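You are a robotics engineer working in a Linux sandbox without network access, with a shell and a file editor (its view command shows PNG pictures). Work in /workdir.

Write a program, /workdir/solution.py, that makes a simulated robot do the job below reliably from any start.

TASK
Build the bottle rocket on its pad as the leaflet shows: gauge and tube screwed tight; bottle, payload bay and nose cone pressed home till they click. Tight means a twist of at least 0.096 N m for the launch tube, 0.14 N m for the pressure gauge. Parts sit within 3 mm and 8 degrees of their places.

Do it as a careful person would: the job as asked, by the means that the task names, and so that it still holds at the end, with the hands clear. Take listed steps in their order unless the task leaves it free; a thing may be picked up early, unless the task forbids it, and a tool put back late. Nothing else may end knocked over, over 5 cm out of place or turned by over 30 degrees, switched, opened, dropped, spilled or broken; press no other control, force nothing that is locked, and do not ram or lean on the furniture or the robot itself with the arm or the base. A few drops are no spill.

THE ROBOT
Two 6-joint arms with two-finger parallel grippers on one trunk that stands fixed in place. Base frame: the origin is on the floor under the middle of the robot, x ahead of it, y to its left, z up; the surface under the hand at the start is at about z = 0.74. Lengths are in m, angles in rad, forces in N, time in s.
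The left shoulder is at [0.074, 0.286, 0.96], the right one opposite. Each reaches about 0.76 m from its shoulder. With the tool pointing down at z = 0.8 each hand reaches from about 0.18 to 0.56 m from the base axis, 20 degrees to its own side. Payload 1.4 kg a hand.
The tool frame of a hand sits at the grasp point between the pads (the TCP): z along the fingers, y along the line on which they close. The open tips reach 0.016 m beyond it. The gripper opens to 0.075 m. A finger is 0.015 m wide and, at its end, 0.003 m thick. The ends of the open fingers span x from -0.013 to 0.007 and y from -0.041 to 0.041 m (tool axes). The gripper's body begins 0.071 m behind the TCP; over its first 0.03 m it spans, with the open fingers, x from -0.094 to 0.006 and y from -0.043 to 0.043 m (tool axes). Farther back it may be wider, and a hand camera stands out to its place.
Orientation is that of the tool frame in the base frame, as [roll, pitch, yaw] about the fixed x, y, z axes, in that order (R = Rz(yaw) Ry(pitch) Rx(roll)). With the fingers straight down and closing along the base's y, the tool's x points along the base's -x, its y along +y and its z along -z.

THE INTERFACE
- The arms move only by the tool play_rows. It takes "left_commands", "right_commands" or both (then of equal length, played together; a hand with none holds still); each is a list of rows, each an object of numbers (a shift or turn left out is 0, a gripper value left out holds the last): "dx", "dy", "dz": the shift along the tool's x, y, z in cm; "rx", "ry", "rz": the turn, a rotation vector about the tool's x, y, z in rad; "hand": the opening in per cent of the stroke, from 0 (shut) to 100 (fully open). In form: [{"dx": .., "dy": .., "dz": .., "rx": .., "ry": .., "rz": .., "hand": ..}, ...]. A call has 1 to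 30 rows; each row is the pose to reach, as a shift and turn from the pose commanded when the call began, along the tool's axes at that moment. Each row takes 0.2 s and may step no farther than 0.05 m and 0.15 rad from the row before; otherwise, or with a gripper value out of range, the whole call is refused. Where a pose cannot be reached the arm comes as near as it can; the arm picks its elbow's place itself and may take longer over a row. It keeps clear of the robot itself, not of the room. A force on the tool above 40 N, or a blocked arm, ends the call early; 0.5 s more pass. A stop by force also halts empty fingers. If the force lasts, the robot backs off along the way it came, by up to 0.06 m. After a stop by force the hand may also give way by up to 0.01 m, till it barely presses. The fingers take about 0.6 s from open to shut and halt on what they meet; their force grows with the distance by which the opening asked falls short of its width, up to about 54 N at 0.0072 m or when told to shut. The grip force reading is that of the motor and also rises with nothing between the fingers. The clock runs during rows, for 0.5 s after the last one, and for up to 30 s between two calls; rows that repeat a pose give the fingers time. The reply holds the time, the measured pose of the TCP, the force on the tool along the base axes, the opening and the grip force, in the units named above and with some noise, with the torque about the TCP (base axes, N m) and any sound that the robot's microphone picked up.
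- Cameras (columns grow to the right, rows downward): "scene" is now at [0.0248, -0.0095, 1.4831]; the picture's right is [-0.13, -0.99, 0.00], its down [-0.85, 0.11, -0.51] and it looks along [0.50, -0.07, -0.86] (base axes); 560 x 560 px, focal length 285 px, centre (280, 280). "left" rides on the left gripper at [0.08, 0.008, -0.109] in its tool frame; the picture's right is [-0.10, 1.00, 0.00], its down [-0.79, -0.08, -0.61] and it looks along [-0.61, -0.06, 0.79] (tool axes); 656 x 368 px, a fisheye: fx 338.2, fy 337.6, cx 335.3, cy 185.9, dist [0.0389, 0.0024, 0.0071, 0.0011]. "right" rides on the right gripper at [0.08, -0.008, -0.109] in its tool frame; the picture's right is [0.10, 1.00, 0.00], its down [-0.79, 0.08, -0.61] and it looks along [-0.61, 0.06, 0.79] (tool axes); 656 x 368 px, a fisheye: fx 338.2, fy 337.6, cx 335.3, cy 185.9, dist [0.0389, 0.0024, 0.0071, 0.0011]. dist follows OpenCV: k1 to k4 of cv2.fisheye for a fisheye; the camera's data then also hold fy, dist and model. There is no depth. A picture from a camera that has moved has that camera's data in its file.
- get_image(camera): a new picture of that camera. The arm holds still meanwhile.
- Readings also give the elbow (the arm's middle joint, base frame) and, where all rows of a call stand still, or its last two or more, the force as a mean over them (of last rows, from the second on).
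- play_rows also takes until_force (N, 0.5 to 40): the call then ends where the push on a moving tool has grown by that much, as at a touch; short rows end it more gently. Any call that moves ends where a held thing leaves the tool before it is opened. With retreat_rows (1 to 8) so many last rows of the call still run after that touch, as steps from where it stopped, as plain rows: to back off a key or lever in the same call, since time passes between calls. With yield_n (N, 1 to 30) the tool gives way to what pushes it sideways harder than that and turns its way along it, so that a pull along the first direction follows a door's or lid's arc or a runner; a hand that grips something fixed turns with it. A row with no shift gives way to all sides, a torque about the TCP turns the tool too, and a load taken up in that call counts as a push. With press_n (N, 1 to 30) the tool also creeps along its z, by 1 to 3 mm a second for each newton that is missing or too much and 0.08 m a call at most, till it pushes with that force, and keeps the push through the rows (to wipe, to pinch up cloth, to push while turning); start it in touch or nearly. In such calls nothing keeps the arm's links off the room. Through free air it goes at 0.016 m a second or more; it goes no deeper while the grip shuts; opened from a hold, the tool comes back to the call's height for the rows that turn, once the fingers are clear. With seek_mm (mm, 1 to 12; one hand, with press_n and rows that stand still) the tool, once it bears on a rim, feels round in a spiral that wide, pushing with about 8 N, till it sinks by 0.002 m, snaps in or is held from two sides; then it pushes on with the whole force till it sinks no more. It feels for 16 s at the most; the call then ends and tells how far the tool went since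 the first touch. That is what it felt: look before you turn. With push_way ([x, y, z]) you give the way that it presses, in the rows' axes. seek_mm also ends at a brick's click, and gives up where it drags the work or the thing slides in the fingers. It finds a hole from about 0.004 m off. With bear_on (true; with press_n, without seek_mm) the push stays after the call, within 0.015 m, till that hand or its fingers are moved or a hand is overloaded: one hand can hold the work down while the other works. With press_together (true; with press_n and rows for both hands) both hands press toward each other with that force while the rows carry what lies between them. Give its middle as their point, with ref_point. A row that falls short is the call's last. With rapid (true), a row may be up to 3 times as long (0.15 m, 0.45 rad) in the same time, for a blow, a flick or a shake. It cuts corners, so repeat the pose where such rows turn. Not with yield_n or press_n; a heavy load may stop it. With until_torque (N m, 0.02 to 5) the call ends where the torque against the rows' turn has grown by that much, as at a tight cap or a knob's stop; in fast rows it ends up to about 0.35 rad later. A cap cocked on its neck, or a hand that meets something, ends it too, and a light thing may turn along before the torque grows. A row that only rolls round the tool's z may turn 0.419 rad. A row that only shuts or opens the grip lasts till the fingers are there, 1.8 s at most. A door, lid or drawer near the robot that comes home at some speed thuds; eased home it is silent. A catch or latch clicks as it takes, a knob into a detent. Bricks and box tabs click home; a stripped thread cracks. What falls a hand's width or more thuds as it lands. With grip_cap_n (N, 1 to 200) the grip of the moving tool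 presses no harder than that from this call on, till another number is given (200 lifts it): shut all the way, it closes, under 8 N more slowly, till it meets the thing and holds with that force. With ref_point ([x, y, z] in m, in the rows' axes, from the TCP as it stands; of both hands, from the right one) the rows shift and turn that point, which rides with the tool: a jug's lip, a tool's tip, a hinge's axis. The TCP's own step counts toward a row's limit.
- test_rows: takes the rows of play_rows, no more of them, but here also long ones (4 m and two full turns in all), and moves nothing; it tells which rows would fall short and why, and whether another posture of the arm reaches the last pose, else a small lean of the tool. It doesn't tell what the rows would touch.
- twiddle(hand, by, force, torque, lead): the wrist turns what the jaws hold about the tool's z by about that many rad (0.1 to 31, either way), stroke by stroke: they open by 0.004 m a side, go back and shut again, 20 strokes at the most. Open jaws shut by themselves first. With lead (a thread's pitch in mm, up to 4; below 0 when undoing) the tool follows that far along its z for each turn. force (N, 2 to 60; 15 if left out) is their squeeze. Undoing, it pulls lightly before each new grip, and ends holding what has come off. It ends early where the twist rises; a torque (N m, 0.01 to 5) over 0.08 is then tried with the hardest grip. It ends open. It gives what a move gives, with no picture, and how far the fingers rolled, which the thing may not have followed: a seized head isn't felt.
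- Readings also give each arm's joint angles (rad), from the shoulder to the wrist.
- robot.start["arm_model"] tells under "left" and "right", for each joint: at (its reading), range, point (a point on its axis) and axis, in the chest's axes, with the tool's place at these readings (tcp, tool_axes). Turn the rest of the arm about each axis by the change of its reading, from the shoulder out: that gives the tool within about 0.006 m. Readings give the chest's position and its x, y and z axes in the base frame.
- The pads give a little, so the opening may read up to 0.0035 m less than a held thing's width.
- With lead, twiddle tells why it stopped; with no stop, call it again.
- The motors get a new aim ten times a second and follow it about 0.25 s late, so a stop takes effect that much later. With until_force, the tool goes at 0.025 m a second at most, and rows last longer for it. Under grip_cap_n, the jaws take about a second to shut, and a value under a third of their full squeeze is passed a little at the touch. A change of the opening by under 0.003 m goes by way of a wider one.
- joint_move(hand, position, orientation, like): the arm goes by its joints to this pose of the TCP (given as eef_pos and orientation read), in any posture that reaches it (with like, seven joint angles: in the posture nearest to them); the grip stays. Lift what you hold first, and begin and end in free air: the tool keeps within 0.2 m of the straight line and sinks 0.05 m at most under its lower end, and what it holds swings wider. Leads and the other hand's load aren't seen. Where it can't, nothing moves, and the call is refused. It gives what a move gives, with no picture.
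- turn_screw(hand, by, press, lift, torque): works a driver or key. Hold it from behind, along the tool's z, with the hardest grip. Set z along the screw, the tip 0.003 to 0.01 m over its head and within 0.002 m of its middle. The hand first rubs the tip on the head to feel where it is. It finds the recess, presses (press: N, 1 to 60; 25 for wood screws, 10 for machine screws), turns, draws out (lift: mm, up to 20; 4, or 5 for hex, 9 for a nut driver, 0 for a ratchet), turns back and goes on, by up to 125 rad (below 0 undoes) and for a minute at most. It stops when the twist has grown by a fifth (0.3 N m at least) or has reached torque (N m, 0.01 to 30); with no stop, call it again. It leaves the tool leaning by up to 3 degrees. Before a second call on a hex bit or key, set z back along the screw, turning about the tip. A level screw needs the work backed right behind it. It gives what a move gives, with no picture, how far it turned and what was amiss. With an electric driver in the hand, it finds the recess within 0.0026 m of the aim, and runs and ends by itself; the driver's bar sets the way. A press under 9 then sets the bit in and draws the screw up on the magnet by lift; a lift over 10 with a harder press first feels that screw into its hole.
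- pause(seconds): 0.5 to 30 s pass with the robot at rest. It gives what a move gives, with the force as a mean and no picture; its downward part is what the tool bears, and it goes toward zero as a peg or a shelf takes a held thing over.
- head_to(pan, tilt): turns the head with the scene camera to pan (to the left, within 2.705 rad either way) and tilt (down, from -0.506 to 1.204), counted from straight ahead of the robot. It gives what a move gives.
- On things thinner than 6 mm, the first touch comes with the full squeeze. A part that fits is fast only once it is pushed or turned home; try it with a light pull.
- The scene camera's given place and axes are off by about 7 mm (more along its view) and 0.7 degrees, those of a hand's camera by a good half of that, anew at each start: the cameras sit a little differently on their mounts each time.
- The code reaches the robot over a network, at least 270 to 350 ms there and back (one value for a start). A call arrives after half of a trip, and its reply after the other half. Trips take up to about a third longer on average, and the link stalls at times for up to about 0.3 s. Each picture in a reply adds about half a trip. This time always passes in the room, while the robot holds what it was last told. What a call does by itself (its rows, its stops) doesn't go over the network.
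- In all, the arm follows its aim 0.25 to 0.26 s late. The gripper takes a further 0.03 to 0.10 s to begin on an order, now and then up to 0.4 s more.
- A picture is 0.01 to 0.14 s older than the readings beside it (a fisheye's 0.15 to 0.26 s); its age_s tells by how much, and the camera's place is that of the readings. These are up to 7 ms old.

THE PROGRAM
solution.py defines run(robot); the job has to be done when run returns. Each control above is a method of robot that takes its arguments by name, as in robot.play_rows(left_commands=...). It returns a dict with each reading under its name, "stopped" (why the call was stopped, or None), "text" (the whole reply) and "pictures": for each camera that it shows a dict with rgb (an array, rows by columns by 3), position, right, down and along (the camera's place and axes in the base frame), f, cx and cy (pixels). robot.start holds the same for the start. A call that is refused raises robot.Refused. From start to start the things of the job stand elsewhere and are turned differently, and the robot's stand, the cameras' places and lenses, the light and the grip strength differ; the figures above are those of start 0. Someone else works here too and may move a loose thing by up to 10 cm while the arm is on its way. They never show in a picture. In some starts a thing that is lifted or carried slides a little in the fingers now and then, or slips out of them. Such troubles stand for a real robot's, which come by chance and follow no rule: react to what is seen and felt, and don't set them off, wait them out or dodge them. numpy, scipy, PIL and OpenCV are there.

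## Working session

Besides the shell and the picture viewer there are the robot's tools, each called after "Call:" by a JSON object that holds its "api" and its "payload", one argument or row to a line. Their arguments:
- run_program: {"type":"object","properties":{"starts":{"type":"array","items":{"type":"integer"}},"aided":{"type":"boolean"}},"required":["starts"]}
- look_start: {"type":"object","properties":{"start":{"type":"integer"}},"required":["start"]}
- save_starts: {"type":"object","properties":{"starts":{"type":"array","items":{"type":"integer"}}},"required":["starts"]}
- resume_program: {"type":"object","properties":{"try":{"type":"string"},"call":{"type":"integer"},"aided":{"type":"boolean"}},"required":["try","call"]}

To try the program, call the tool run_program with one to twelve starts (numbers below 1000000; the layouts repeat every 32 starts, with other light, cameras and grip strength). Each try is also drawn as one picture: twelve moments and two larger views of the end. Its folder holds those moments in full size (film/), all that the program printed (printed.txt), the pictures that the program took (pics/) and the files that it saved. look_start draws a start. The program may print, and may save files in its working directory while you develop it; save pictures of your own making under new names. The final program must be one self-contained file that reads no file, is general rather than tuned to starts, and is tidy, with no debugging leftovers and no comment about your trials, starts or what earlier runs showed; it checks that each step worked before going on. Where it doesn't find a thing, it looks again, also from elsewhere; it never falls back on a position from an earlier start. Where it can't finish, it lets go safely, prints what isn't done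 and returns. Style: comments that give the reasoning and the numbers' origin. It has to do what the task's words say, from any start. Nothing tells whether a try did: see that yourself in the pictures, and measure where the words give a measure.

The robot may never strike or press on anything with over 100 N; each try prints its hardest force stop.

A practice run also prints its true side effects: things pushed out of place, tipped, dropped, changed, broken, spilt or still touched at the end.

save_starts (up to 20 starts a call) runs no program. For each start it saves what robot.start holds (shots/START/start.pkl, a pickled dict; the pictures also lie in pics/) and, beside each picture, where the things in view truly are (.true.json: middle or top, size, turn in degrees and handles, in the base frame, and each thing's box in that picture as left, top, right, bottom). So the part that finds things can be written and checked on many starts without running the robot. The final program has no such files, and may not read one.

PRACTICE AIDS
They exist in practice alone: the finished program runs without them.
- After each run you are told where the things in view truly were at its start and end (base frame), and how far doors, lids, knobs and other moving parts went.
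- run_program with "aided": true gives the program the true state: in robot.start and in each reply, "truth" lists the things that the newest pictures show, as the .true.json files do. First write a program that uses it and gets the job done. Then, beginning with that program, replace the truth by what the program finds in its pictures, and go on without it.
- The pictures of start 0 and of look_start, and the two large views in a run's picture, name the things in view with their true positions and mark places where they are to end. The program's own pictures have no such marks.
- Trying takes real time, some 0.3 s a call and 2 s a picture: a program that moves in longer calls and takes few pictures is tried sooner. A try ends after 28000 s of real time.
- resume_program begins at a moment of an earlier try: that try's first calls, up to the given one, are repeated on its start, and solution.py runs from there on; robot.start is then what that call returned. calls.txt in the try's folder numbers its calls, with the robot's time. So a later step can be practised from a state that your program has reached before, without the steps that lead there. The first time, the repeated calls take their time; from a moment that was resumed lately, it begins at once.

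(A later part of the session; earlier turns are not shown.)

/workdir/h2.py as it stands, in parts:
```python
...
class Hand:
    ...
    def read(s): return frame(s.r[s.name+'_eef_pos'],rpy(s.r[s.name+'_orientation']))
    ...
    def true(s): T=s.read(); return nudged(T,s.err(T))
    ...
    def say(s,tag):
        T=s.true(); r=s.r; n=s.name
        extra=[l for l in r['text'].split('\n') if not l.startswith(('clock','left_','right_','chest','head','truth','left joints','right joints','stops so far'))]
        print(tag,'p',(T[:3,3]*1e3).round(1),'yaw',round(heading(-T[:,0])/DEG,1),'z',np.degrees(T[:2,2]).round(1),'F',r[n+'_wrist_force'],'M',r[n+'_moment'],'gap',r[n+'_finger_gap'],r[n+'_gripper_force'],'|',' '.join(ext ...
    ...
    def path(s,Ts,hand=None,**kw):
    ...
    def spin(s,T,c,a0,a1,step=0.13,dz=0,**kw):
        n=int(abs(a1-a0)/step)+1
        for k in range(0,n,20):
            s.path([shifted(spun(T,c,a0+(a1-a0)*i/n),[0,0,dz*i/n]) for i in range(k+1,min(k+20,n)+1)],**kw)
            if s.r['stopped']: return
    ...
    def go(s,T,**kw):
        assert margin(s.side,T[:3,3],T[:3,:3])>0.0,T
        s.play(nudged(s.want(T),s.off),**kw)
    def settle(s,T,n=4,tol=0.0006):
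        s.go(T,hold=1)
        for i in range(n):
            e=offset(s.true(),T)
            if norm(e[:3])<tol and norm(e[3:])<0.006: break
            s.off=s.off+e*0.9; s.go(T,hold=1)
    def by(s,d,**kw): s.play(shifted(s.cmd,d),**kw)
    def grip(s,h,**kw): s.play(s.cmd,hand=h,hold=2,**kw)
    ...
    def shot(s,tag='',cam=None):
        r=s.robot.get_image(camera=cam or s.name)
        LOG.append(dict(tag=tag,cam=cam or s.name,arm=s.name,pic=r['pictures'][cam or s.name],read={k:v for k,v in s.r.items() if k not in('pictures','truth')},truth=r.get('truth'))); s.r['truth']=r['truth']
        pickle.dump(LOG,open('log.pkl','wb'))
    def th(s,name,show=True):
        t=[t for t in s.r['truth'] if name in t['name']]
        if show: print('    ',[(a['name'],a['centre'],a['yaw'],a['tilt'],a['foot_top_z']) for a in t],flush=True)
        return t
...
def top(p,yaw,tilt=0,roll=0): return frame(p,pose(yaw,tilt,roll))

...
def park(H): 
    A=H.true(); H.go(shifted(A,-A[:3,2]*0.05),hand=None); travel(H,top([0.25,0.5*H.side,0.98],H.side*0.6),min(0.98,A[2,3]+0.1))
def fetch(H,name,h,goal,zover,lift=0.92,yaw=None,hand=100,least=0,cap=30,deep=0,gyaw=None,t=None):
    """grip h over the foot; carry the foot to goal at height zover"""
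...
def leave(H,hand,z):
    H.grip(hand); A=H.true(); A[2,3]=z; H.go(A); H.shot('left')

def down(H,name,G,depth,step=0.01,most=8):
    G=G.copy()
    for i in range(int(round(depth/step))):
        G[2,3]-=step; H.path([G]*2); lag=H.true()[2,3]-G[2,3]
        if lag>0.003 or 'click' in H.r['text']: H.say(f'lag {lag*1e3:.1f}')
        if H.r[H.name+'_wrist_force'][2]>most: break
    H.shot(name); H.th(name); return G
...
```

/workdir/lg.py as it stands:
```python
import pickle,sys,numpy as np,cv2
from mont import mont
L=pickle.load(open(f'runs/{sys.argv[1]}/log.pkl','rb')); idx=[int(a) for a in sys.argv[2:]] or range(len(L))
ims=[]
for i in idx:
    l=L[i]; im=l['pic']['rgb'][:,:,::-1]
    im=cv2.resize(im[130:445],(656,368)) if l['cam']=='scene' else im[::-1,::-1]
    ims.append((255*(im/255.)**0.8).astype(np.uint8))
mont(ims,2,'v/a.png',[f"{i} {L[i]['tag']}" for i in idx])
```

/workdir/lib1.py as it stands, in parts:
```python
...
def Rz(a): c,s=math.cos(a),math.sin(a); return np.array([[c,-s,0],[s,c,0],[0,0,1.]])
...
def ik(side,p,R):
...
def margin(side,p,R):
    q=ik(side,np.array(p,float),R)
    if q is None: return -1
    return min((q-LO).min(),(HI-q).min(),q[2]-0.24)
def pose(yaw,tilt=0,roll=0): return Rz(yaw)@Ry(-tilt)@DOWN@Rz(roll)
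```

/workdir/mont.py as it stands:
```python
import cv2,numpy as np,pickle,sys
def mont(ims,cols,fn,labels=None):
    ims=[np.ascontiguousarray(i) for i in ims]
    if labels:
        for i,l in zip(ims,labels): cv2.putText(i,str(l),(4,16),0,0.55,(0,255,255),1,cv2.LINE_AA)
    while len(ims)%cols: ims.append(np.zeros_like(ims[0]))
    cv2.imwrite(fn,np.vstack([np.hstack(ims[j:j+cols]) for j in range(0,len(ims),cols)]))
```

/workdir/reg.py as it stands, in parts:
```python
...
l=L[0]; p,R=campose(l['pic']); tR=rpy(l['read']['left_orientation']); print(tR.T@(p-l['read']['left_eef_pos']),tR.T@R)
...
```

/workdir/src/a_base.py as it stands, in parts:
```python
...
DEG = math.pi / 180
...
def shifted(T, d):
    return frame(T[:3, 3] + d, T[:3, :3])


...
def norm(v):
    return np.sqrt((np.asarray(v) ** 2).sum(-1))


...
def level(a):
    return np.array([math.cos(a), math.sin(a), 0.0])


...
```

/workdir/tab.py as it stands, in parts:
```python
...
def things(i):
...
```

```bash
cd /workdir && cut -c1-180 runs/015_start4/printed.txt | head -12; tail -3 runs/015_start4/calls.txt; python3 lg.py 015_start4 2 3 5 6
```

```text
     [('launch tube', [0.409, 0.092, 0.814], -154.0, 0, [0.766, 0.861])]
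     [('fin can', [0.254, 0.26, 0.771], -76.0, 0, [0.74, 0.803])]
-0.5410520681182422 -0.20333608402827563
     [('fin can', [0.254, 0.26, 0.771], -76.0, 0, [0.74, 0.803])]
tilt 0.1
shut p [253.4 260.1 795. ] yaw -30.9 z [ 4.8 -2.9] F [-0.8, 0.4, -0.1] M [0.01, 0.01, -0.03] gap 0.0631 14.4 | 
     [('fin can', [0.41, 0.092, 0.898], -95.0, 0, [0.866, 0.929])]
     [('fin can', [0.408, 0.093, 0.902], -95.0, 0, [0.87, 0.933])]
over p [407.2  92.7 925.5] yaw -49.1 z [ 3.7 -4.3] F [-0.6, 1.1, -0.9] M [-0.02, 0.0, -0.02] gap 0.0631 14.3 | 
lag 3.6 p [407.8  91.7 918.6] yaw -49.1 z [ 4.  -4.6] F [2.4, -3.1, 0.9] M [-0.01, 0.0, 0.02] gap 0.0631 13.9 | 
lag 4.8 p [408.1  92.4 909.8] yaw -49.1 z [ 4.  -4.5] F [1.0, -0.8, -0.1] M [0.01, 0.0, -0.02] gap 0.0631 13.8 | 
lag 6.5 p [408.2  91.9 901.4] yaw -49.1 z [ 4.3 -4.7] F [-0.4, 0.3, 0.6] M [0.03, 0.01, 0.02] gap 0.0631 13.5 | 
218 347.8 s play_rows
219 351.1 s play_rows
220 351.4 s get_image
```

View /workdir/v/a.png

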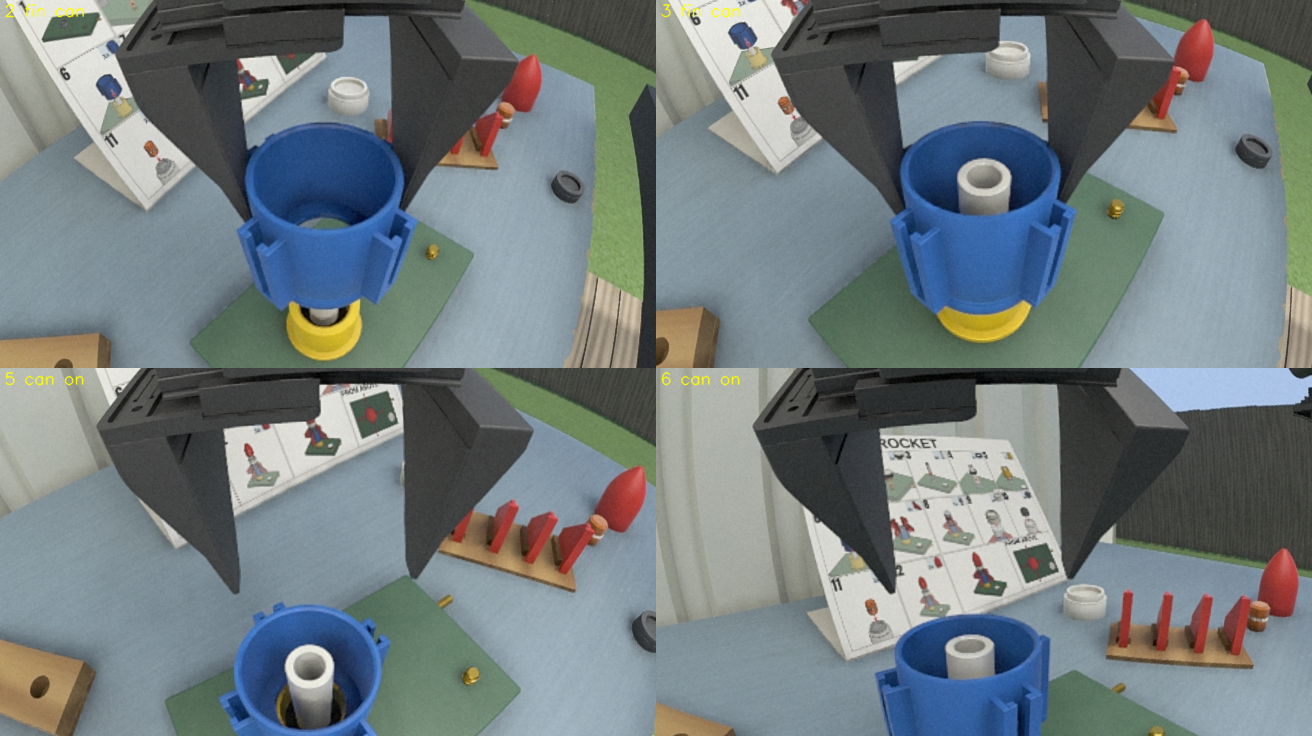

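```bash
cd /workdir && cat > t.py <<'E'
from lib1 import *
from tab import things
D=math.pi/180
def ok(side,root,az,z,sense,t):
    # sense 0: camera toward the fin's tip, 1: toward the root; t>0 tips away from the camera
    p=np.array([root[0]+0.025*math.cos(az),root[1]+0.025*math.sin(az),z]); R=pose(az+(math.pi if sense==0 else 0),t)
    q=ik(side,p,R)
    return q is not None and margin(side,p,R)>0.07 and q[2]<2.6
TL=np.arange(-20,56,5)
for i in range(32):
    T=things(i); P=T['launch pad']; y=P['yaw']*D; S=np.array(P['centre'][:2])-0.0373*np.array([math.cos(y),math.sin(y)])
    U=np.array(P['centre'][:2])+Rz(y)[:2,:2]@[0.0746,-0.0375]
    F=T['fins']; opts={}
    for side in(1,-1):
        for sense in(0,1):
            for t in TL:
                pk=[k for k,f in enumerate(F) if all(ok(side,np.array(f['centre'][:2])-0.0275*np.array([math.cos(f['yaw']*D),math.sin(f['yaw']*D)]),f['yaw']*D,z,sense,t*D) for z in(0.785,0.82))]
                for r in range(4):
                    az=y+r*math.pi/2
                    if all(ok(side,S+0.03*np.array([math.cos(az),math.sin(az)]),az,z,sense,t*D) for z in(0.84,0.905)): opts.setdefault((round((az/D+180)%360-180),'LR'[side<0],sense),[]).append((t,len(pk)))
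    s=''
    for k in sorted(opts):
        v=opts[k]; b=max(n for t,n in v); tt=[t for t,n in v if n==b]
        if b: s+=f" {k[0]}{k[1]}{'nf'[k[2]]}:{tt[0]}..{tt[-1]}"+(f"({b})" if b<len(F) else '')
    print(f"{i:2d} S{min(np.hypot(S[0]-.06,abs(S[1])-.3),9):.2f} U{np.hypot(U[0]-.06,abs(U[1])-.3):.2f} {len(F)}f",s)
E
python3 t.py
```

```text
 0 S0.45 U0.37 4f  -172Rn:-5..10 -82Lf:55..55(2) -82Rn:-15..10 -82Rf:-20..15 8Lf:55..55(2) 8Rf:10..55 98Rn:-20..-20 98Rf:5..55
 1 S0.38 U0.45 4f  -97Lf:25..55 -97Rn:-15..25 -7Lf:25..55 -7Rf:0..0(2) 83Rf:5..5(1) 173Rn:-20..25 173Rf:-20..-10(3)
 2 S0.38 U0.41 4f  -176Rn:25..50 -86Lf:15..55 -86Rn:20..50 4Lf:15..55 94Lf:15..20
 3 S0.53 U0.44 4f  -111Rn:10..20 -21Lf:40..55 -21Rf:35..55 69Rf:30..55 159Rn:15..20 159Rf:-20..-20
 4 S0.41 U0.41 4f  -93Lf:35..55 -93Rn:10..20 -3Lf:35..55 -3Rf:35..55 87Rf:30..55 177Rn:10..20
 5 S0.45 U0.57 4f  -99Ln:-20..-10(1) -99Lf:45..55(2) -99Rn:15..55 -9Lf:45..55(2) 81Ln:-15..-10(1) 171Rn:20..55
 6 S0.40 U0.51 4f  -165Rn:-10..45 -75Rn:-20..55 -75Rf:-20..10 15Rf:5..10 105Rn:-20..20 105Rf:-20..10
 7 S0.45 U0.44 4f  -180Rn:15..50 -90Lf:35..55 -90Rn:15..50 0Lf:35..55 0Rf:35..40 90Rf:35..40
 8 S0.42 U0.36 4f  -178Rn:-10..55 -88Lf:50..55(3) -88Rn:-20..55 -88Rf:-20..0 2Lf:50..55(3) 2Rf:5..5(3) 92Rf:0..0
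 9 S0.55 U0.65 4f  -169Rn:15..55 -79Lf:55..55(2) -79Rn:50..55 11Lf:55..55(2)
10 S0.40 U0.29 4f  -93Lf:25..55 -93Rn:-5..50 -3Lf:25..55 -3Rf:10..35 87Rf:10..35 177Rn:-10..50 177Rf:-20..-15
11 S0.47 U0.51 4f  -124Rn:25..55 -34Rn:-15..-10(1) 146Rn:25..55 146Rf:-20..-20(2)
12 S0.34 U0.38 4f  -180Rn:10..35 -180Rf:-20..-15(2) -90Lf:10..55 -90Rn:5..35 0Lf:10..55 90Lf:10..15
13 S0.43 U0.36 4f  -174Rn:-10..40 -84Lf:55..55(1) -84Rn:-20..40 -84Rf:-20..20 6Lf:55..55(1) 6Rf:10..50 96Rn:-20..-15 96Rf:5..50
14 S0.51 U0.45 4f  -174Rn:5..55(3) -84Rn:15..55(3) -84Rf:-20..0(3) 6Rf:30..45(3) 96Rn:-20..-15(3) 96Rf:30..45(3)
15 S0.48 U0.40 4f  -92Lf:55..55(1) -92Rn:0..40 -92Rf:-20..10 -2Lf:55..55(1) -2Rf:20..50 88Rf:20..50 178Rn:0..40
16 S0.41 U0.48 4f  -142Lf:45..50(2) -142Rn:-5..55 -52Lf:45..55(2) -52Rn:-5..50 -52Rf:-20..-5 38Lf:45..55(2) 38Rf:10..10(1) 128Rn:-5..15 128Rf:-10..-5
17 S0.50 U0.44 4f  -96Lf:50..55(1) -96Rn:5..10 -96Rf:-20..-10(3) -6Lf:50..55(1) -6Rf:25..25 84Rf:25..25 174Rn:5..10
18 S0.43 U0.54 4f  -168Rn:0..55 -78Lf:25..55 -78Rn:0..55 -78Rf:-20..5 12Lf:25..55 12Rf:20..25 102Rf:20..25
19 S0.39 U0.38 4f  -91Lf:25..55 -91Rn:0..50 -1Lf:25..55 -1Rf:20..25 89Rf:20..25 179Rn:0..50 179Rf:-20..-20
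20 S0.52 U0.44 4f  -93Lf:50..55(1) -93Rn:15..55 -93Rf:-20..-5 -3Lf:50..55(1) -3Rf:30..40 87Rf:35..40 177Rn:10..55
21 S0.48 U0.37 4f  -178Rn:0..20 -88Lf:20..55 -88Rn:0..20 -88Rf:-20..-10(3) 2Lf:20..55 2Rf:20..20(1) 92Rf:20..20(1)
22 S0.48 U0.48 4f  -179Rn:25..25(3) -89Lf:15..55 -89Rn:30..55(2) 1Lf:20..55 91Lf:10..15
23 S0.52 U0.41 4f  -113Rn:25..55 -23Lf:30..55
24 S0.34 U0.35 4f  -180Rn:-5..55 -180Rf:-20..0 -90Lf:30..55 -90Rn:-5..55 0Lf:30..55 0Rf:15..15(3) 90Rf:15..15(3)
25 S0.44 U0.42 4f  -116Lf:20..55 -116Rn:15..50 -26Lf:20..55 64Lf:20..55 64Rf:35..35(2)
26 S0.48 U0.36 4f  -102Lf:45..55(3) -102Rn:30..55 -12Lf:45..55(3) 78Lf:20..20(1) 168Rn:45..55
27 S0.38 U0.46 4f  -91Lf:50..55(1) -91Rn:-20..55 -91Rf:-20..0 -1Lf:50..55(1) -1Rf:0..5 89Rf:-5..5 179Rn:-20..55
28 S0.40 U0.45 4f  -101Lf:40..55 -101Rn:-15..55 -11Lf:40..55 -11Rf:0..15 79Rf:0..15 169Rn:-20..55 169Rf:-20..-5
29 S0.45 U0.36 4f  -91Rn:-10..10 -91Rf:-5..5 -1Rf:10..55 89Rf:10..55 179Rn:-5..10
30 S0.52 U0.43 4f  -180Rn:5..50 -90Lf:55..55(2) -90Rn:10..50 -90Rf:-20..0 0Lf:55..55(2) 0Rf:30..40 90Rf:30..40
31 S0.57 U0.50 4f  -149Rn:20..55 -59Lf:50..55 31Lf:50..55
```

```bash
cd /workdir && cat > e2.py <<'E'
def held(H):
    F=H.th('rocket fin',False); p=H.true()[:3,3]; t=min(F,key=lambda f:norm(np.array(f['centre'])-p)); 
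    root=np.array(t['centre'])-0.0275*level(t['yaw']*DEG); print('    fin',t['centre'],t['yaw'],t['tilt'],t['foot_top_z'],'root',root); return t,root
def run(robot):
    R=Hand(robot,'right'); L=Hand(robot,'left')
    R.shot('all','scene'); S=np.array(R.th('fin can')[0]['centre']); az=R.th('fin can')[0]['yaw']*DEG
    t=R.th('rocket fin')[0]; y=t['yaw']*DEG; root=np.array(t['centre'])-0.0275*level(y); tl=0.33
    T=top([*(root+0.030*level(y))[:2],0.746+0.042],y+math.pi,tl)
    R.go(shifted(T,[0,0,0.13]),hand=28); R.settle(shifted(T,[0,0,0.04]),n=1); R.shot('pre'); R.settle(T); R.grip(0,grip_cap_n=15); R.say('shut')
    R.go(shifted(T,[0,0,0.03]),step=0.01); R.shot('up'); held(R); R.go(shifted(T,[0,0,0.13]))
    goal=S+0.0305*level(az); G=top([*(goal+0.030*level(az))[:2],0.870+0.042],az+math.pi,tl); R.go(shifted(G,[0,0,0.01])); R.settle(G)
    for i in range(2):
        R.shot('over'); t,root=held(R); G[:3,3]+=np.r_[(goal-root)[:2],0.868-t['foot_top_z'][0]]; R.settle(G)
    R.shot('over'); held(R)
    for i in range(12):
        G[2,3]-=0.005; R.path([G]*2); lag=R.true()[2,3]-G[2,3]; R.say(f'lag {lag*1e3:.1f}')
        if i%3==2 or lag>0.01: R.shot('down'); held(R); R.th('fin can')
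        if lag>0.01: break
E
cat lib1.py src/a_base.py h2.py e2.py > solution.py
```

```text
(no output)
```

Call:
{"api": "resume_program", "payload": {
  "try": "015_start4",
  "call": 219,
  "aided": true
}}

```text
start 4: the program ran to its end; ended at 407 s after 44 calls; force stops 0; side effects: br fin0 is still touched; picture: runs/016_start4/film.png
truly, at the start (base frame, m): launch pad middle [0.406, 0.054, 0.761], turned -93.0 degrees; neck seal middle [0.559, -0.006, 0.744], turned 157.0 degrees; release collar middle [0.281, -0.129, 0.763], turned 116.0 degrees; fin can middle [0.268, 0.211, 0.771], turned -78.0 degrees; rocket fin middle [0.381, -0.229, 0.778], turned -58.0 degrees; rocket fin middle [0.417, -0.207, 0.778], turned -58.0 degrees; rocket fin middle [0.453, -0.185, 0.778], turned -58.0 degrees; rocket fin middle [0.488, -0.163, 0.778], turned -58.0 degrees; ballast weight middle [0.247, -0.224, 0.749], turned -4.0 degrees; rolled parachute middle [0.366, -0.31, 0.757], turned -109.0 degrees; launch tube middle [0.546, 0.273, 0.793], turned -130.0 degrees; rocket bottle middle [0.406, 0.398, 0.809], turned 91.0 degrees; payload bay middle [0.578, -0.201, 0.756], turned -76.0 degrees; nose cone middle [0.355, -0.403, 0.786], turned 166.0 degrees; pressure gauge middle [0.319, 0.326, 0.754], turned 107.0 degrees; fin holder middle [0.433, -0.194, 0.747], turned -58.0 degrees
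truly, at the end (base frame, m): launch pad middle [0.407, 0.054, 0.761], turned -94.0 degrees; neck seal middle [0.409, 0.092, 0.786], turned 163.0 degrees; release collar middle [0.408, 0.092, 0.785], turned 131.0 degrees; fin can middle [0.272, 0.151, 0.772], turned -97.0 degrees; rocket fin middle [0.265, 0.095, 0.847], turned -97.0 degrees; rocket fin middle [0.418, -0.206, 0.778], turned -58.0 degrees; rocket fin middle [0.454, -0.184, 0.778], turned -58.0 degrees; rocket fin middle [0.489, -0.162, 0.778], turned -58.0 degrees; ballast weight middle [0.247, -0.224, 0.749], turned -4.0 degrees; rolled parachute middle [0.366, -0.31, 0.757], turned -109.0 degrees; launch tube middle [0.409, 0.092, 0.814], turned -154.0 degrees; rocket bottle middle [0.406, 0.398, 0.809], turned 91.0 degrees; payload bay middle [0.578, -0.201, 0.756], turned -76.0 degrees; nose cone middle [0.355, -0.403, 0.786], turned 166.0 degrees; pressure gauge middle [0.319, 0.326, 0.754], turned 107.0 degrees; fin holder middle [0.434, -0.193, 0.747], turned -58.0 degrees
0.185, 0.778], -58.0, 0, [0.746, 0.81]), ('rocket fin', [0.488, -0.163, 0.778], -58.0, 0, [0.746, 0.81])]
shut p [ 382.4 -230.7  787.8] yaw 122.2 z [-10.   15.7] F [-0.8, -0.5, -0.4] M [-0.01, 0.0, -0.01] gap 0.0036 11.6 | 
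    fin [0.382, -0.228, 0.804] -58.0 0 [0.772, 0.837] root [ 0.3674 -0.2047  0.804 ]
    fin [0.267, 0.093, 0.894] -97.0 2 [0.861, 0.927] root [0.2704 0.1203 0.894 ]
    fin [0.266, 0.092, 0.902] -97.0 2 [0.869, 0.934] root [0.2694 0.1193 0.902 ]
    fin [0.265, 0.094, 0.901] -97.0 2 [0.868, 0.934] root [0.2684 0.1213 0.901 ]
lag -0.7 p [260.9  92.4 912.3] yaw 82.9 z [ 2.5 18.6] F [0.8, 1.9, -0.3] M [-0.02, 0.04, 0.04] gap 0.0036 12.1 | 
lag 0.2 p [261.1  92.2 908.2] yaw 82.9 z [ 2.5 18.6] F [1.1, 1.6, 1.1] M [-0.02, 0.0, 0.04] gap 0.0036 11.9 | 
lag 2.2 p [261.   92.5 905.2] yaw 82.9 z [ 2.6 18.7] F [0.2, -0.4, 0.6] M [-0.01, 0.0, 0.01] gap 0.0036 11.5 | 
    fin [0.264, 0.094, 0.888] -97.0 1 [0.856, 0.921] root [0.2674 0.1213 0.888 ]
     [('fin can', [0.272, 0.151, 0.772], -97.0, 90, [0.719, 0.826])]
lag 3.6 p [261.   92.6 901.6] yaw 82.9 z [ 2.6 18.8] F [0.6, 0.6, 0.6] M [0.01, 0.0, 0.03] gap 0.0036 12.0 | 
lag 4.0 p [261.   92.8 897. ] yaw 83.0 z [ 2.6 18.8] F [0.7, -0.1, 0.4] M [0.02, -0.01, 0.02] gap 0.0036 11.9 | 
lag 4.3 p [261.1  93.4 892.3] yaw 83.0 z [ 2.6 18.9] F [0.1, -0.7, 0.7] M [-0.04, -0.01, 0.01] gap 0.0036 12.1 | 
    fin [0.264, 0.094, 0.876] -97.0 1 [0.843, 0.908] root [0.2674 0.1213 0.876 ]
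     [('fin can', [0.272, 0.151, 0.772], -97.0, 90, [0.719, 0.826])]
lag 3.7 p [260.5  93.3 886.7] yaw 83.0 z [ 2.6 18.8] F [0.1, -0.6, 0.7] M [-0.02, -0.02, 0.01] gap 0.0036 11.9 | 
lag 4.9 p [260.5  93.  882.9] yaw 83.0 z [ 2.6 18.9] F [-0.4, -1.2, 0.5] M [-0.04, 0.02, 0.01] gap 0.0036 12.0 | 
lag 3.8 p [260.9  94.1 876.8] yaw 83.0 z [ 2.5 18.8] F [0.2, 0.6, 1.4] M [0.02, 0.05, 0.04] gap 0.0036 11.7 | 
    fin [0.265, 0.095, 0.86] -97.0 1 [0.828, 0.893] root [0.2684 0.1223 0.86  ]
     [('fin can', [0.272, 0.151, 0.772], -97.0, 90, [0.719, 0.826])]
lag 4.6 p [261.   93.8 872.6] yaw 83.0 z [ 2.6 18.9] F [0.2, 0.8, 1.2] M [-0.03, 0.01, 0.0] gap 0.0036 12.0 | 
lag 4.7 p [260.8  93.8 867.7] yaw 83.0 z [ 2.6 18.9] F [0.4, 0.1, 0.6] M [-0.05, 0.03, 0.01] gap 0.0036 12.1 | 
lag 4.8 p [260.8  94.3 862.8] yaw 83.0 z [ 2.6 18.9] F [-0.2, 0.2, 1.7] M [-0.03, 0.04, 0.01] gap 0.0036 12.1 | 
    fin [0.265, 0.095, 0.847] -97.0 1 [0.814, 0.879] root [0.2684 0.1223 0.847 ]
     [('fin can', [0.272, 0.151, 0.772], -97.0, 90, [0.719, 0.826])]
```

```bash
cd /workdir && cut -c1-180 runs/016_start4/printed.txt | head -14; tail -3 runs/016_start4/calls.txt; python3 lg.py 016_start4 1 2 5 -1
```

```text
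     [('fin can', [0.272, 0.151, 0.772], -97.0, 90, [0.719, 0.826])]
     [('fin can', [0.272, 0.151, 0.772], -97.0, 90, [0.719, 0.826])]
     [('rocket fin', [0.381, -0.229, 0.778], -58.0, 0, [0.746, 0.81]), ('rocket fin', [0.417, -0.207, 0.778], -58.0, 0, [0.746, 0.81]), ('rocket fin', [0.453, -0.185, 0.778], -58.0
shut p [ 382.4 -230.7  787.8] yaw 122.2 z [-10.   15.7] F [-0.8, -0.5, -0.4] M [-0.01, 0.0, -0.01] gap 0.0036 11.6 | 
    fin [0.382, -0.228, 0.804] -58.0 0 [0.772, 0.837] root [ 0.3674 -0.2047  0.804 ]
    fin [0.267, 0.093, 0.894] -97.0 2 [0.861, 0.927] root [0.2704 0.1203 0.894 ]
    fin [0.266, 0.092, 0.902] -97.0 2 [0.869, 0.934] root [0.2694 0.1193 0.902 ]
    fin [0.265, 0.094, 0.901] -97.0 2 [0.868, 0.934] root [0.2684 0.1213 0.901 ]
lag -0.7 p [260.9  92.4 912.3] yaw 82.9 z [ 2.5 18.6] F [0.8, 1.9, -0.3] M [-0.02, 0.04, 0.04] gap 0.0036 12.1 | 
lag 0.2 p [261.1  92.2 908.2] yaw 82.9 z [ 2.5 18.6] F [1.1, 1.6, 1.1] M [-0.02, 0.0, 0.04] gap 0.0036 11.9 | 
lag 2.2 p [261.   92.5 905.2] yaw 82.9 z [ 2.6 18.7] F [0.2, -0.4, 0.6] M [-0.01, 0.0, 0.01] gap 0.0036 11.5 | 
    fin [0.264, 0.094, 0.888] -97.0 1 [0.856, 0.921] root [0.2674 0.1213 0.888 ]
     [('fin can', [0.272, 0.151, 0.772], -97.0, 90, [0.719, 0.826])]
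lag 3.6 p [261.   92.6 901.6] yaw 82.9 z [ 2.6 18.8] F [0.6, 0.6, 0.6] M [0.01, 0.0, 0.03] gap 0.0036 12.0 | 
261 405.2 s play_rows
262 406.4 s play_rows
263 406.8 s get_image
```

View /workdir/v/a.png

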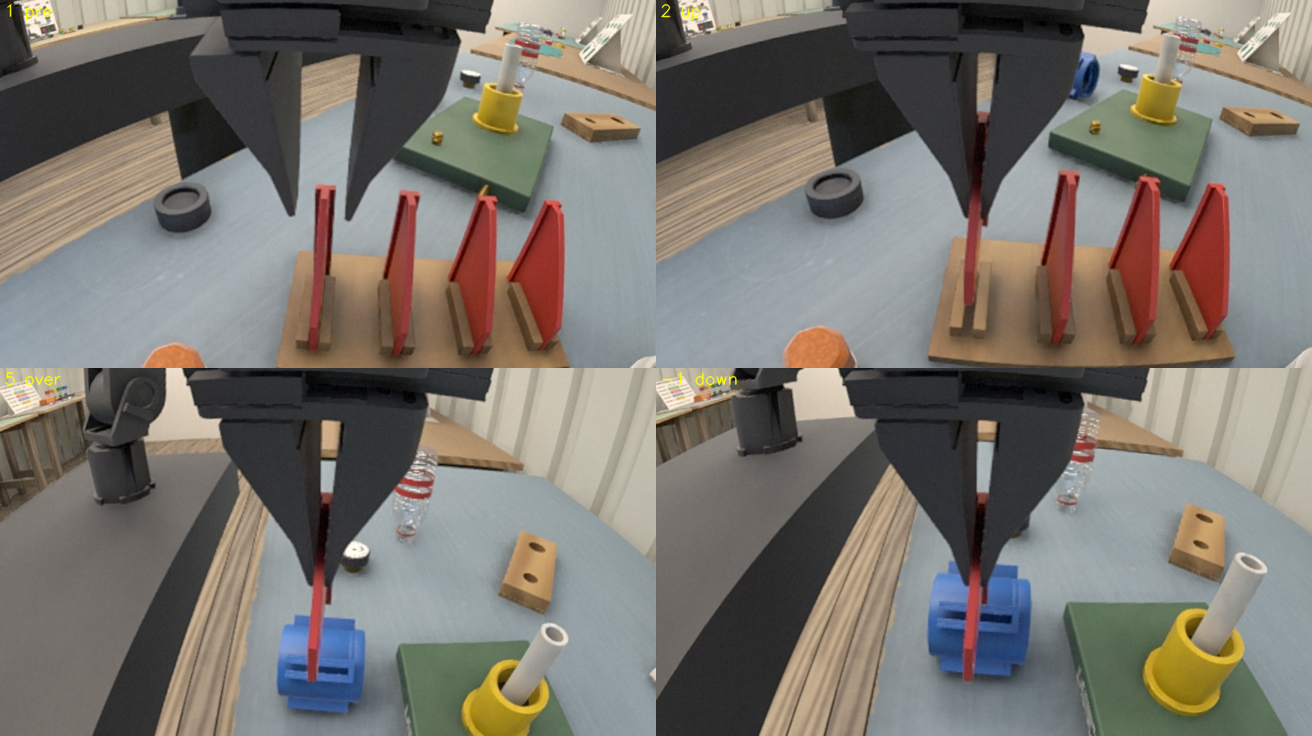

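```bash
cd /workdir && ls runs/016_start4/film runs/016_start4/pics | head -70 | tr '\n' ' '; sed -n '164,168p;176,182p' runs/016_start4/calls.txt | tr '\n' ';'; echo; sed -n '164,168p;176,182p' runs/015_start4/calls.txt | tr '\n' ';'; head -3 runs/016_start4/calls.txt
```

```text
runs/016_start4/film: 00_277s.png 01_292s.png 02_292s.png 03_308s.png 04_325s.png 05_342s.png 06_342s.png 07_352s.png 08_373s.png 09_393s.png 10_393s.png 11_407s.png  runs/016_start4/pics: 262_scene.json 262_scene.png 266_right.json 266_right.png 272_right.json 272_right.png 281_right.json 281_right.png 286_right.json 286_right.png 290_right.json 290_right.png 295_right.json 295_right.png 299_right.json 299_right.png 303_right.json 303_right.png 307_right.json 307_right.png 164 276.6 s play_rows;165 277.8 s play_rows;166 279.7 s play_rows;167 281.9 s play_rows;168 283.3 s play_rows;176 294.8 s play_rows;177 296.0 s play_rows;178 298.2 s play_rows;179 299.7 s play_rows;180 301.1 s play_rows;181 303.2 s play_rows;182 304.5 s play_rows;
164 276.6 s play_rows;165 277.8 s play_rows;166 279.7 s play_rows;167 281.9 s play_rows;168 283.3 s play_rows;176 294.8 s play_rows;177 296.0 s play_rows;178 298.2 s play_rows;179 299.7 s play_rows;180 301.1 s play_rows;181 303.2 s play_rows;182 304.4 s play_rows;1 3.0 s play_rows
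2 5.5 s play_rows
3 5.9 s get_image
```

View /workdir/runs/016_start4/film.png

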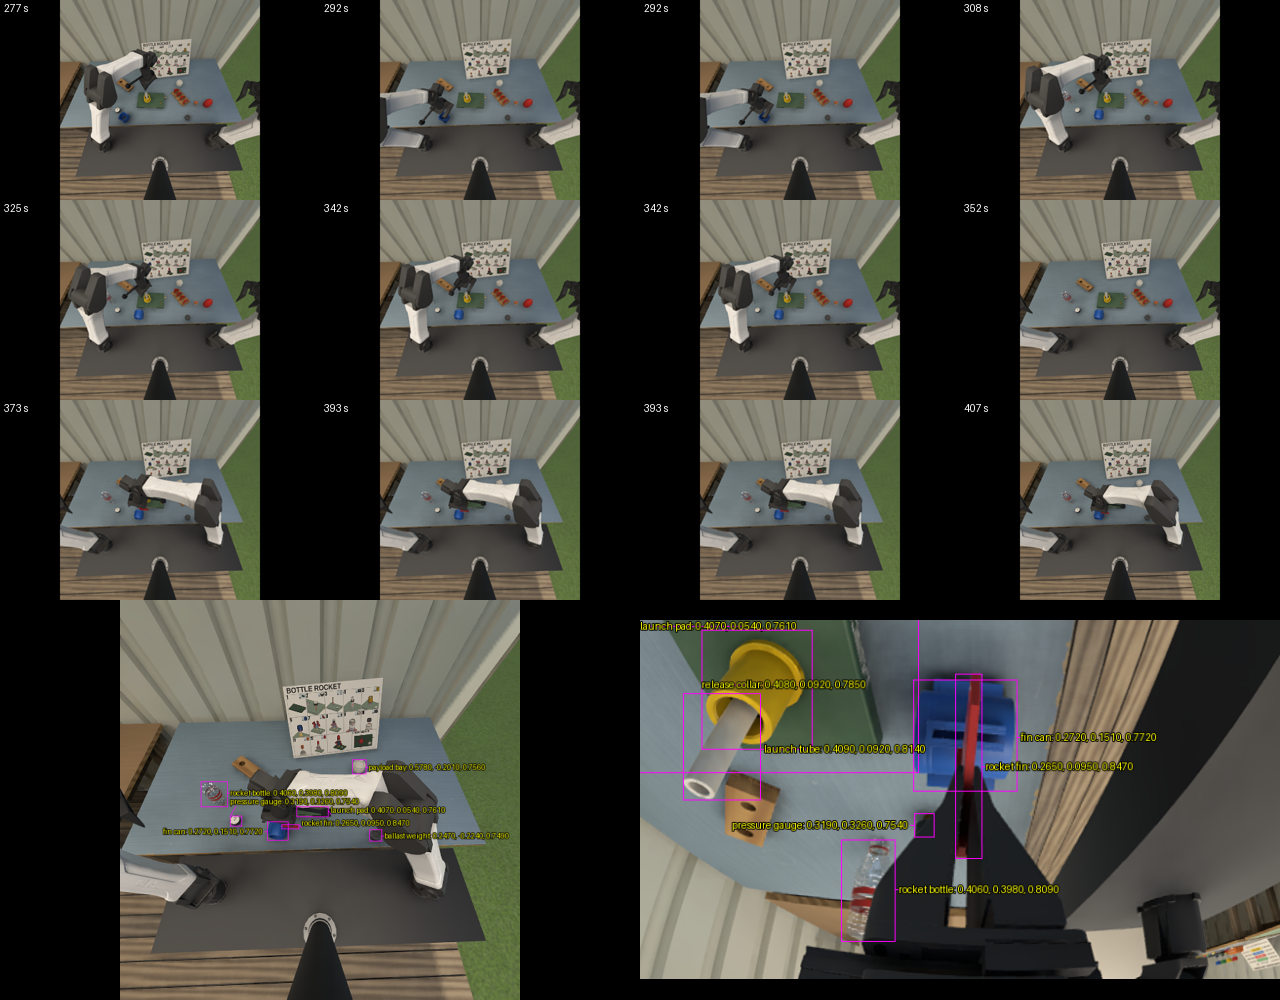

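```bash
cd /workdir && paste <(sed -n '172,192p' runs/016_start4/calls.txt) <(sed -n '172,192p' runs/015_start4/calls.txt) | tr '\n' ';'; python3 - <<'E'
import pickle,cv2,numpy as np
from mont import mont
L=pickle.load(open('runs/016_start4/log.pkl','rb')); M=pickle.load(open('runs/015_start4/log.pkl','rb'))
def c(l,x,y,h): 
    im=l['pic']['rgb'][::-1,::-1,::-1]; im=cv2.getRectSubPix(np.ascontiguousarray(im),(2*h,2*h),(x,y)); return (255*(cv2.resize(im,(420,420),interpolation=cv2.INTER_CUBIC)/255.)**0.7).astype(np.uint8)
mont([c(L[-1],325,255,70),c(M[2],325,250,105),c(M[5],310,290,80),c(M[6],315,300,85),c(M[3],370,250,50),c(L[1],410,215,45)],3,'v/a.png')
E
```

```text
172 289.3 s play_rows	172 289.3 s play_rows;173 290.9 s play_rows	173 290.9 s play_rows;174 292.2 s play_rows	174 292.2 s play_rows;175 293.4 s play_rows	175 293.4 s play_rows;176 294.8 s play_rows	176 294.8 s play_rows;177 296.0 s play_rows	177 296.0 s play_rows;178 298.2 s play_rows	178 298.2 s play_rows;179 299.7 s play_rows	179 299.7 s play_rows;180 301.1 s play_rows	180 301.1 s play_rows;181 303.2 s play_rows	181 303.2 s play_rows;182 304.5 s play_rows	182 304.4 s play_rows;183 305.9 s play_rows	183 305.7 s play_rows;184 307.1 s play_rows	184 306.9 s play_rows;185 308.4 s play_rows	185 308.2 s play_rows;186 309.6 s play_rows	186 309.4 s play_rows;187 310.0 s get_image	187 309.8 s get_image;188 311.4 s play_rows	188 311.2 s play_rows;189 312.7 s play_rows	189 312.5 s play_rows;190 314.0 s play_rows	190 313.8 s play_rows;191 315.3 s play_rows	191 315.2 s play_rows;192 316.6 s play_rows	192 316.5 s play_rows;
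```

View /workdir/v/a.png

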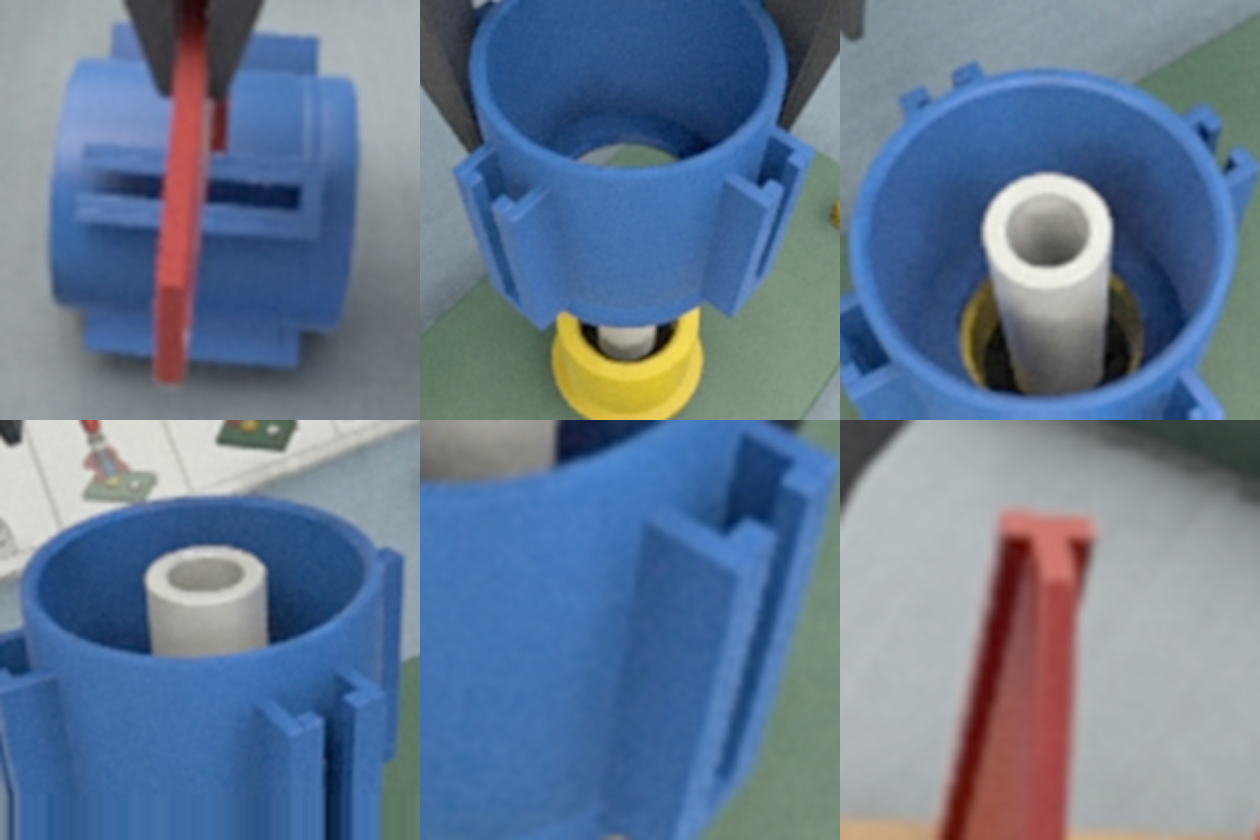

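```bash
cd /workdir && python3 - <<'E'
s=open('e2.py').read()
s=s.replace("    R.shot('all','scene'); S=","    park(L); R.shot('all','scene'); assert R.th('fin can')[0]['tilt']<5; S=").replace("R.th('rocket fin')[0]","R.th('rocket fin',False)[0]")
open('e2.py','w').write(s)
E
cat lib1.py src/a_base.py h2.py e2.py > solution.py
```

```text
(no output)
```

Call:
{"api": "resume_program", "payload": {
  "try": "015_start4",
  "call": 215,
  "aided": true
}}

```text
start 4: the program ran to its end; ended at 411 s after 50 calls; force stops 0; side effects: br fin0 is still touched; picture: runs/017_start4/film.png
truly, at the start (base frame, m): launch pad middle [0.406, 0.054, 0.761], turned -93.0 degrees; neck seal middle [0.559, -0.006, 0.744], turned 157.0 degrees; release collar middle [0.281, -0.129, 0.763], turned 116.0 degrees; fin can middle [0.268, 0.211, 0.771], turned -78.0 degrees; rocket fin middle [0.381, -0.229, 0.778], turned -58.0 degrees; rocket fin middle [0.417, -0.207, 0.778], turned -58.0 degrees; rocket fin middle [0.453, -0.185, 0.778], turned -58.0 degrees; rocket fin middle [0.488, -0.163, 0.778], turned -58.0 degrees; ballast weight middle [0.247, -0.224, 0.749], turned -4.0 degrees; rolled parachute middle [0.366, -0.31, 0.757], turned -109.0 degrees; launch tube middle [0.546, 0.273, 0.793], turned -130.0 degrees; rocket bottle middle [0.406, 0.398, 0.809], turned 91.0 degrees; payload bay middle [0.578, -0.201, 0.756], turned -76.0 degrees; nose cone middle [0.355, -0.403, 0.786], turned 166.0 degrees; pressure gauge middle [0.319, 0.326, 0.754], turned 107.0 degrees; fin holder middle [0.433, -0.194, 0.747], turned -58.0 degrees
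truly, at the end (base frame, m): launch pad middle [0.407, 0.054, 0.761], turned -94.0 degrees; neck seal middle [0.409, 0.091, 0.786], turned 163.0 degrees; release collar middle [0.41, 0.092, 0.785], turned 134.0 degrees; fin can middle [0.41, 0.091, 0.832], turned -92.0 degrees; rocket fin middle [0.408, 0.033, 0.844], turned -92.0 degrees; rocket fin middle [0.418, -0.206, 0.778], turned -58.0 degrees; rocket fin middle [0.454, -0.184, 0.778], turned -58.0 degrees; rocket fin middle [0.49, -0.162, 0.778], turned -58.0 degrees; ballast weight middle [0.247, -0.224, 0.749], turned -4.0 degrees; rolled parachute middle [0.366, -0.31, 0.757], turned -109.0 degrees; launch tube middle [0.409, 0.092, 0.814], turned -154.0 degrees; rocket bottle middle [0.406, 0.398, 0.809], turned 91.0 degrees; nose cone middle [0.355, -0.403, 0.786], turned 166.0 degrees; pressure gauge middle [0.319, 0.326, 0.754], turned 107.0 degrees; fin holder middle [0.435, -0.193, 0.747], turned -58.0 degrees; bottle holder middle [0.578, 0.311, 0.751], turned -129.0 degrees
     [('fin can', [0.41, 0.091, 0.831], -92.0, 0, [0.8, 0.863])]
     [('fin can', [0.41, 0.091, 0.831], -92.0, 0, [0.8, 0.863])]
shut p [ 383.3 -230.9  789.4] yaw 122.0 z [-9.6 15.7] F [0.5, 0.1, -0.5] M [-0.02, 0.02, -0.01] gap 0.0036 9.6 | 
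    fin [0.383, -0.228, 0.805] -58.0 0 [0.773, 0.837] root [ 0.3684 -0.2047  0.805 ]
    fin [0.411, 0.033, 0.899] -92.0 0 [0.867, 0.931] root [0.412  0.0605 0.899 ]
    fin [0.407, 0.033, 0.904] -92.0 0 [0.872, 0.936] root [0.408  0.0605 0.904 ]
    fin [0.408, 0.033, 0.895] -92.0 0 [0.863, 0.927] root [0.409  0.0605 0.895 ]
lag -0.6 p [405.7  29.9 903.4] yaw 87.8 z [ 0.5 18.3] F [1.1, 1.0, 0.5] M [0.0, 0.02, 0.02] gap 0.0036 9.6 | 
lag 1.8 p [406.5  30.4 900.8] yaw 88.0 z [ 0.6 18.4] F [0.5, 2.1, 0.8] M [-0.04, 0.03, -0.03] gap 0.0036 9.8 | 
lag 0.7 p [406.6  30.2 894.7] yaw 88.0 z [ 0.6 18.4] F [0.1, 1.6, 0.6] M [0.02, 0.03, -0.03] gap 0.0036 9.4 | 
    fin [0.408, 0.033, 0.882] -92.0 0 [0.85, 0.914] root [0.409  0.0605 0.882 ]
     [('fin can', [0.411, 0.091, 0.831], -92.0, 0, [0.8, 0.863])]
lag -0.7 p [405.9  30.6 888.3] yaw 88.0 z [ 0.6 18.4] F [-3.9, -3.8, -0.8] M [0.03, -0.03, -0.02] gap 0.0036 9.3 | 
lag 1.8 p [406.   30.6 885.8] yaw 87.9 z [ 0.8 18.5] F [0.9, 0.0, 0.8] M [0.01, 0.04, 0.0] gap 0.0036 9.1 | 
lag 3.7 p [406.6  31.4 882.7] yaw 88.1 z [ 0.8 18.6] F [0.6, 0.0, 1.0] M [-0.01, 0.03, -0.01] gap 0.0036 9.7 | 
    fin [0.409, 0.033, 0.87] -92.0 0 [0.838, 0.902] root [0.41   0.0605 0.87  ]
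     [('fin can', [0.41, 0.091, 0.831], -92.0, 0, [0.8, 0.863])]
lag 3.8 p [406.5  30.6 877.8] yaw 88.1 z [ 0.8 18.6] F [-0.1, -0.3, 0.4] M [-0.02, 0.02, -0.03] gap 0.0036 9.6 | 
lag 3.8 p [406.9  30.8 872.8] yaw 88.1 z [ 0.8 18.6] F [0.9, 0.4, 0.0] M [-0.03, 0.01, 0.01] gap 0.0036 9.4 | 
lag 3.8 p [406.5  30.6 867.8] yaw 88.1 z [ 0.8 18.6] F [0.2, -0.3, 1.8] M [-0.03, -0.02, 0.02] gap 0.0036 9.5 | 
    fin [0.408, 0.033, 0.855] -92.0 0 [0.823, 0.887] root [0.409  0.0605 0.855 ]
     [('fin can', [0.41, 0.091, 0.831], -92.0, 0, [0.8, 0.863])]
lag 4.6 p [406.2  30.6 863.6] yaw 88.1 z [ 0.8 18.6] F [-0.1, 0.8, 0.3] M [0.01, 0.02, -0.03] gap 0.0036 9.6 | 
lag 3.7 p [406.2  30.5 857.7] yaw 88.1 z [ 0.8 18.6] F [-0.2, 0.1, 0.0] M [-0.02, -0.03, -0.03] gap 0.0036 9.4 | 
lag 6.9 p [406.3  30.9 855.9] yaw 88.1 z [ 0.8 18.6] F [0.4, 0.0, 2.7] M [-0.01, 0.01, 0.03] gap 0.0036 9.7 | 
    fin [0.408, 0.033, 0.844] -92.0 0 [0.812, 0.876] root [0.409  0.0605 0.844 ]
     [('fin can', [0.41, 0.091, 0.832], -92.0, 1, [0.8, 0.864])]
```

```bash
cd /workdir && tail -3 runs/017_start4/calls.txt; python3 - <<'E'
import pickle,cv2,numpy as np
from mont import mont
L=pickle.load(open('runs/017_start4/log.pkl','rb'))
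def c(l,x,y,h): 
    im=l['pic']['rgb'][::-1,::-1,::-1]; im=cv2.getRectSubPix(np.ascontiguousarray(im),(2*h,2*h),(x,y)); return (255*(cv2.resize(im,(500,500),interpolation=cv2.INTER_CUBIC)/255.)**0.7).astype(np.uint8)
mont([c(L[i],325,240,120) for i in (4,5,9)],3,'v/a.png')
E
```

```text
263 408.6 s play_rows
264 409.9 s play_rows
265 410.4 s get_image
```

View /workdir/v/a.png

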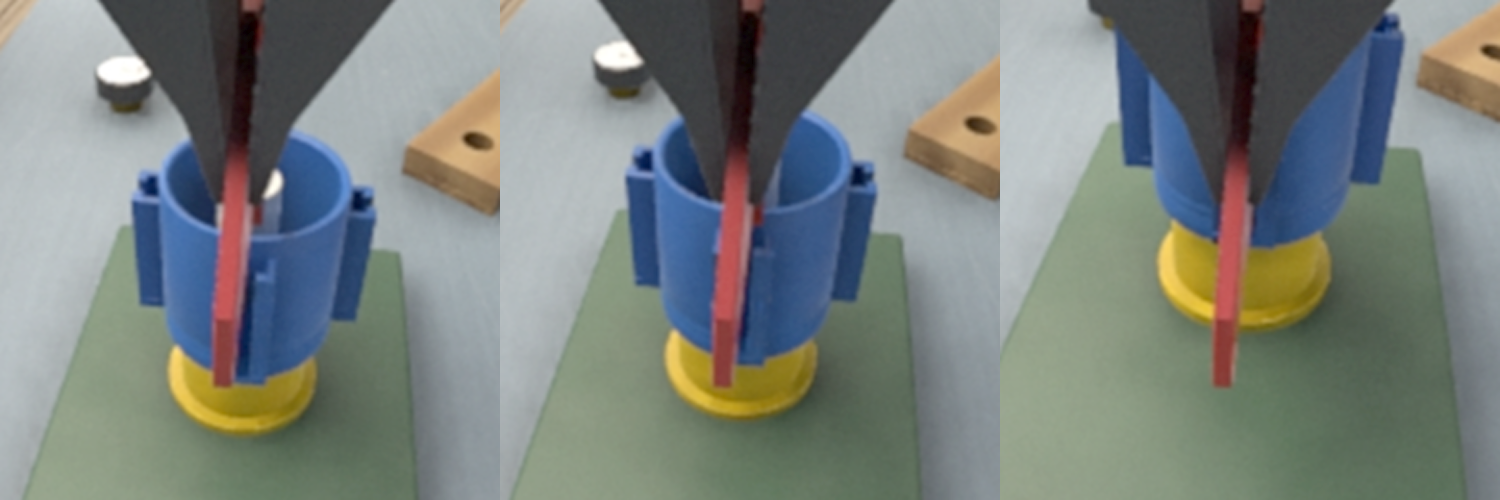

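```bash
cd /workdir && cat > e2.py <<'E'
def click(H,name,G,n=14):
    for i in range(n):
        G[2,3]-=0.005; H.path([G]*2); H.say(f'lag {(H.true()[2,3]-G[2,3])*1e3:.1f}')
        if 'click' in H.r['text'] or H.r[H.name+'_wrist_force'][2]>30: break
    H.shot(name); H.th(name); A=H.true(); H.go(A,step=0.01); return G
def run(robot):
    R=Hand(robot,'right'); L=Hand(robot,'left')
    R.shot(); S=np.array(R.th('fin can')[0]['centre']); az=-92*DEG
    R.grip(12); T=top([*(S+0.066*level(az))[:2],0.851],az+math.pi,0.33); R.settle(T,n=1); R.shot(); R.th('fin can'); R.th('rocket fin')
    R.spin(T,S,0,-math.pi/2,step=0.08); R.shot('swung'); R.th('fin can'); R.grip(25); R.by([0,0,0.06]); park(R); R.shot('all','scene'); R.th('fin can'); R.th('rocket fin'); R.th('collar')
    L.r=R.r; L.go(top([0.3,0.45,1.0],0.5,0.3))
    G=fetch(L,'rocket bottle',0.112,S,0.869,least=0.4,cap=25,lift=0.97,deep=0.003); G=down(L,'rocket bottle',G,0.07,most=3); click(L,'rocket bottle',G)
    leave(L,100,1.0); L.th('rocket bottle'); L.th('fin can'); L.th('seal'); L.th('collar'); park(L); L.shot('all','scene')
E
cat lib1.py src/a_base.py h2.py e2.py > solution.py
```

```text
(no output)
```

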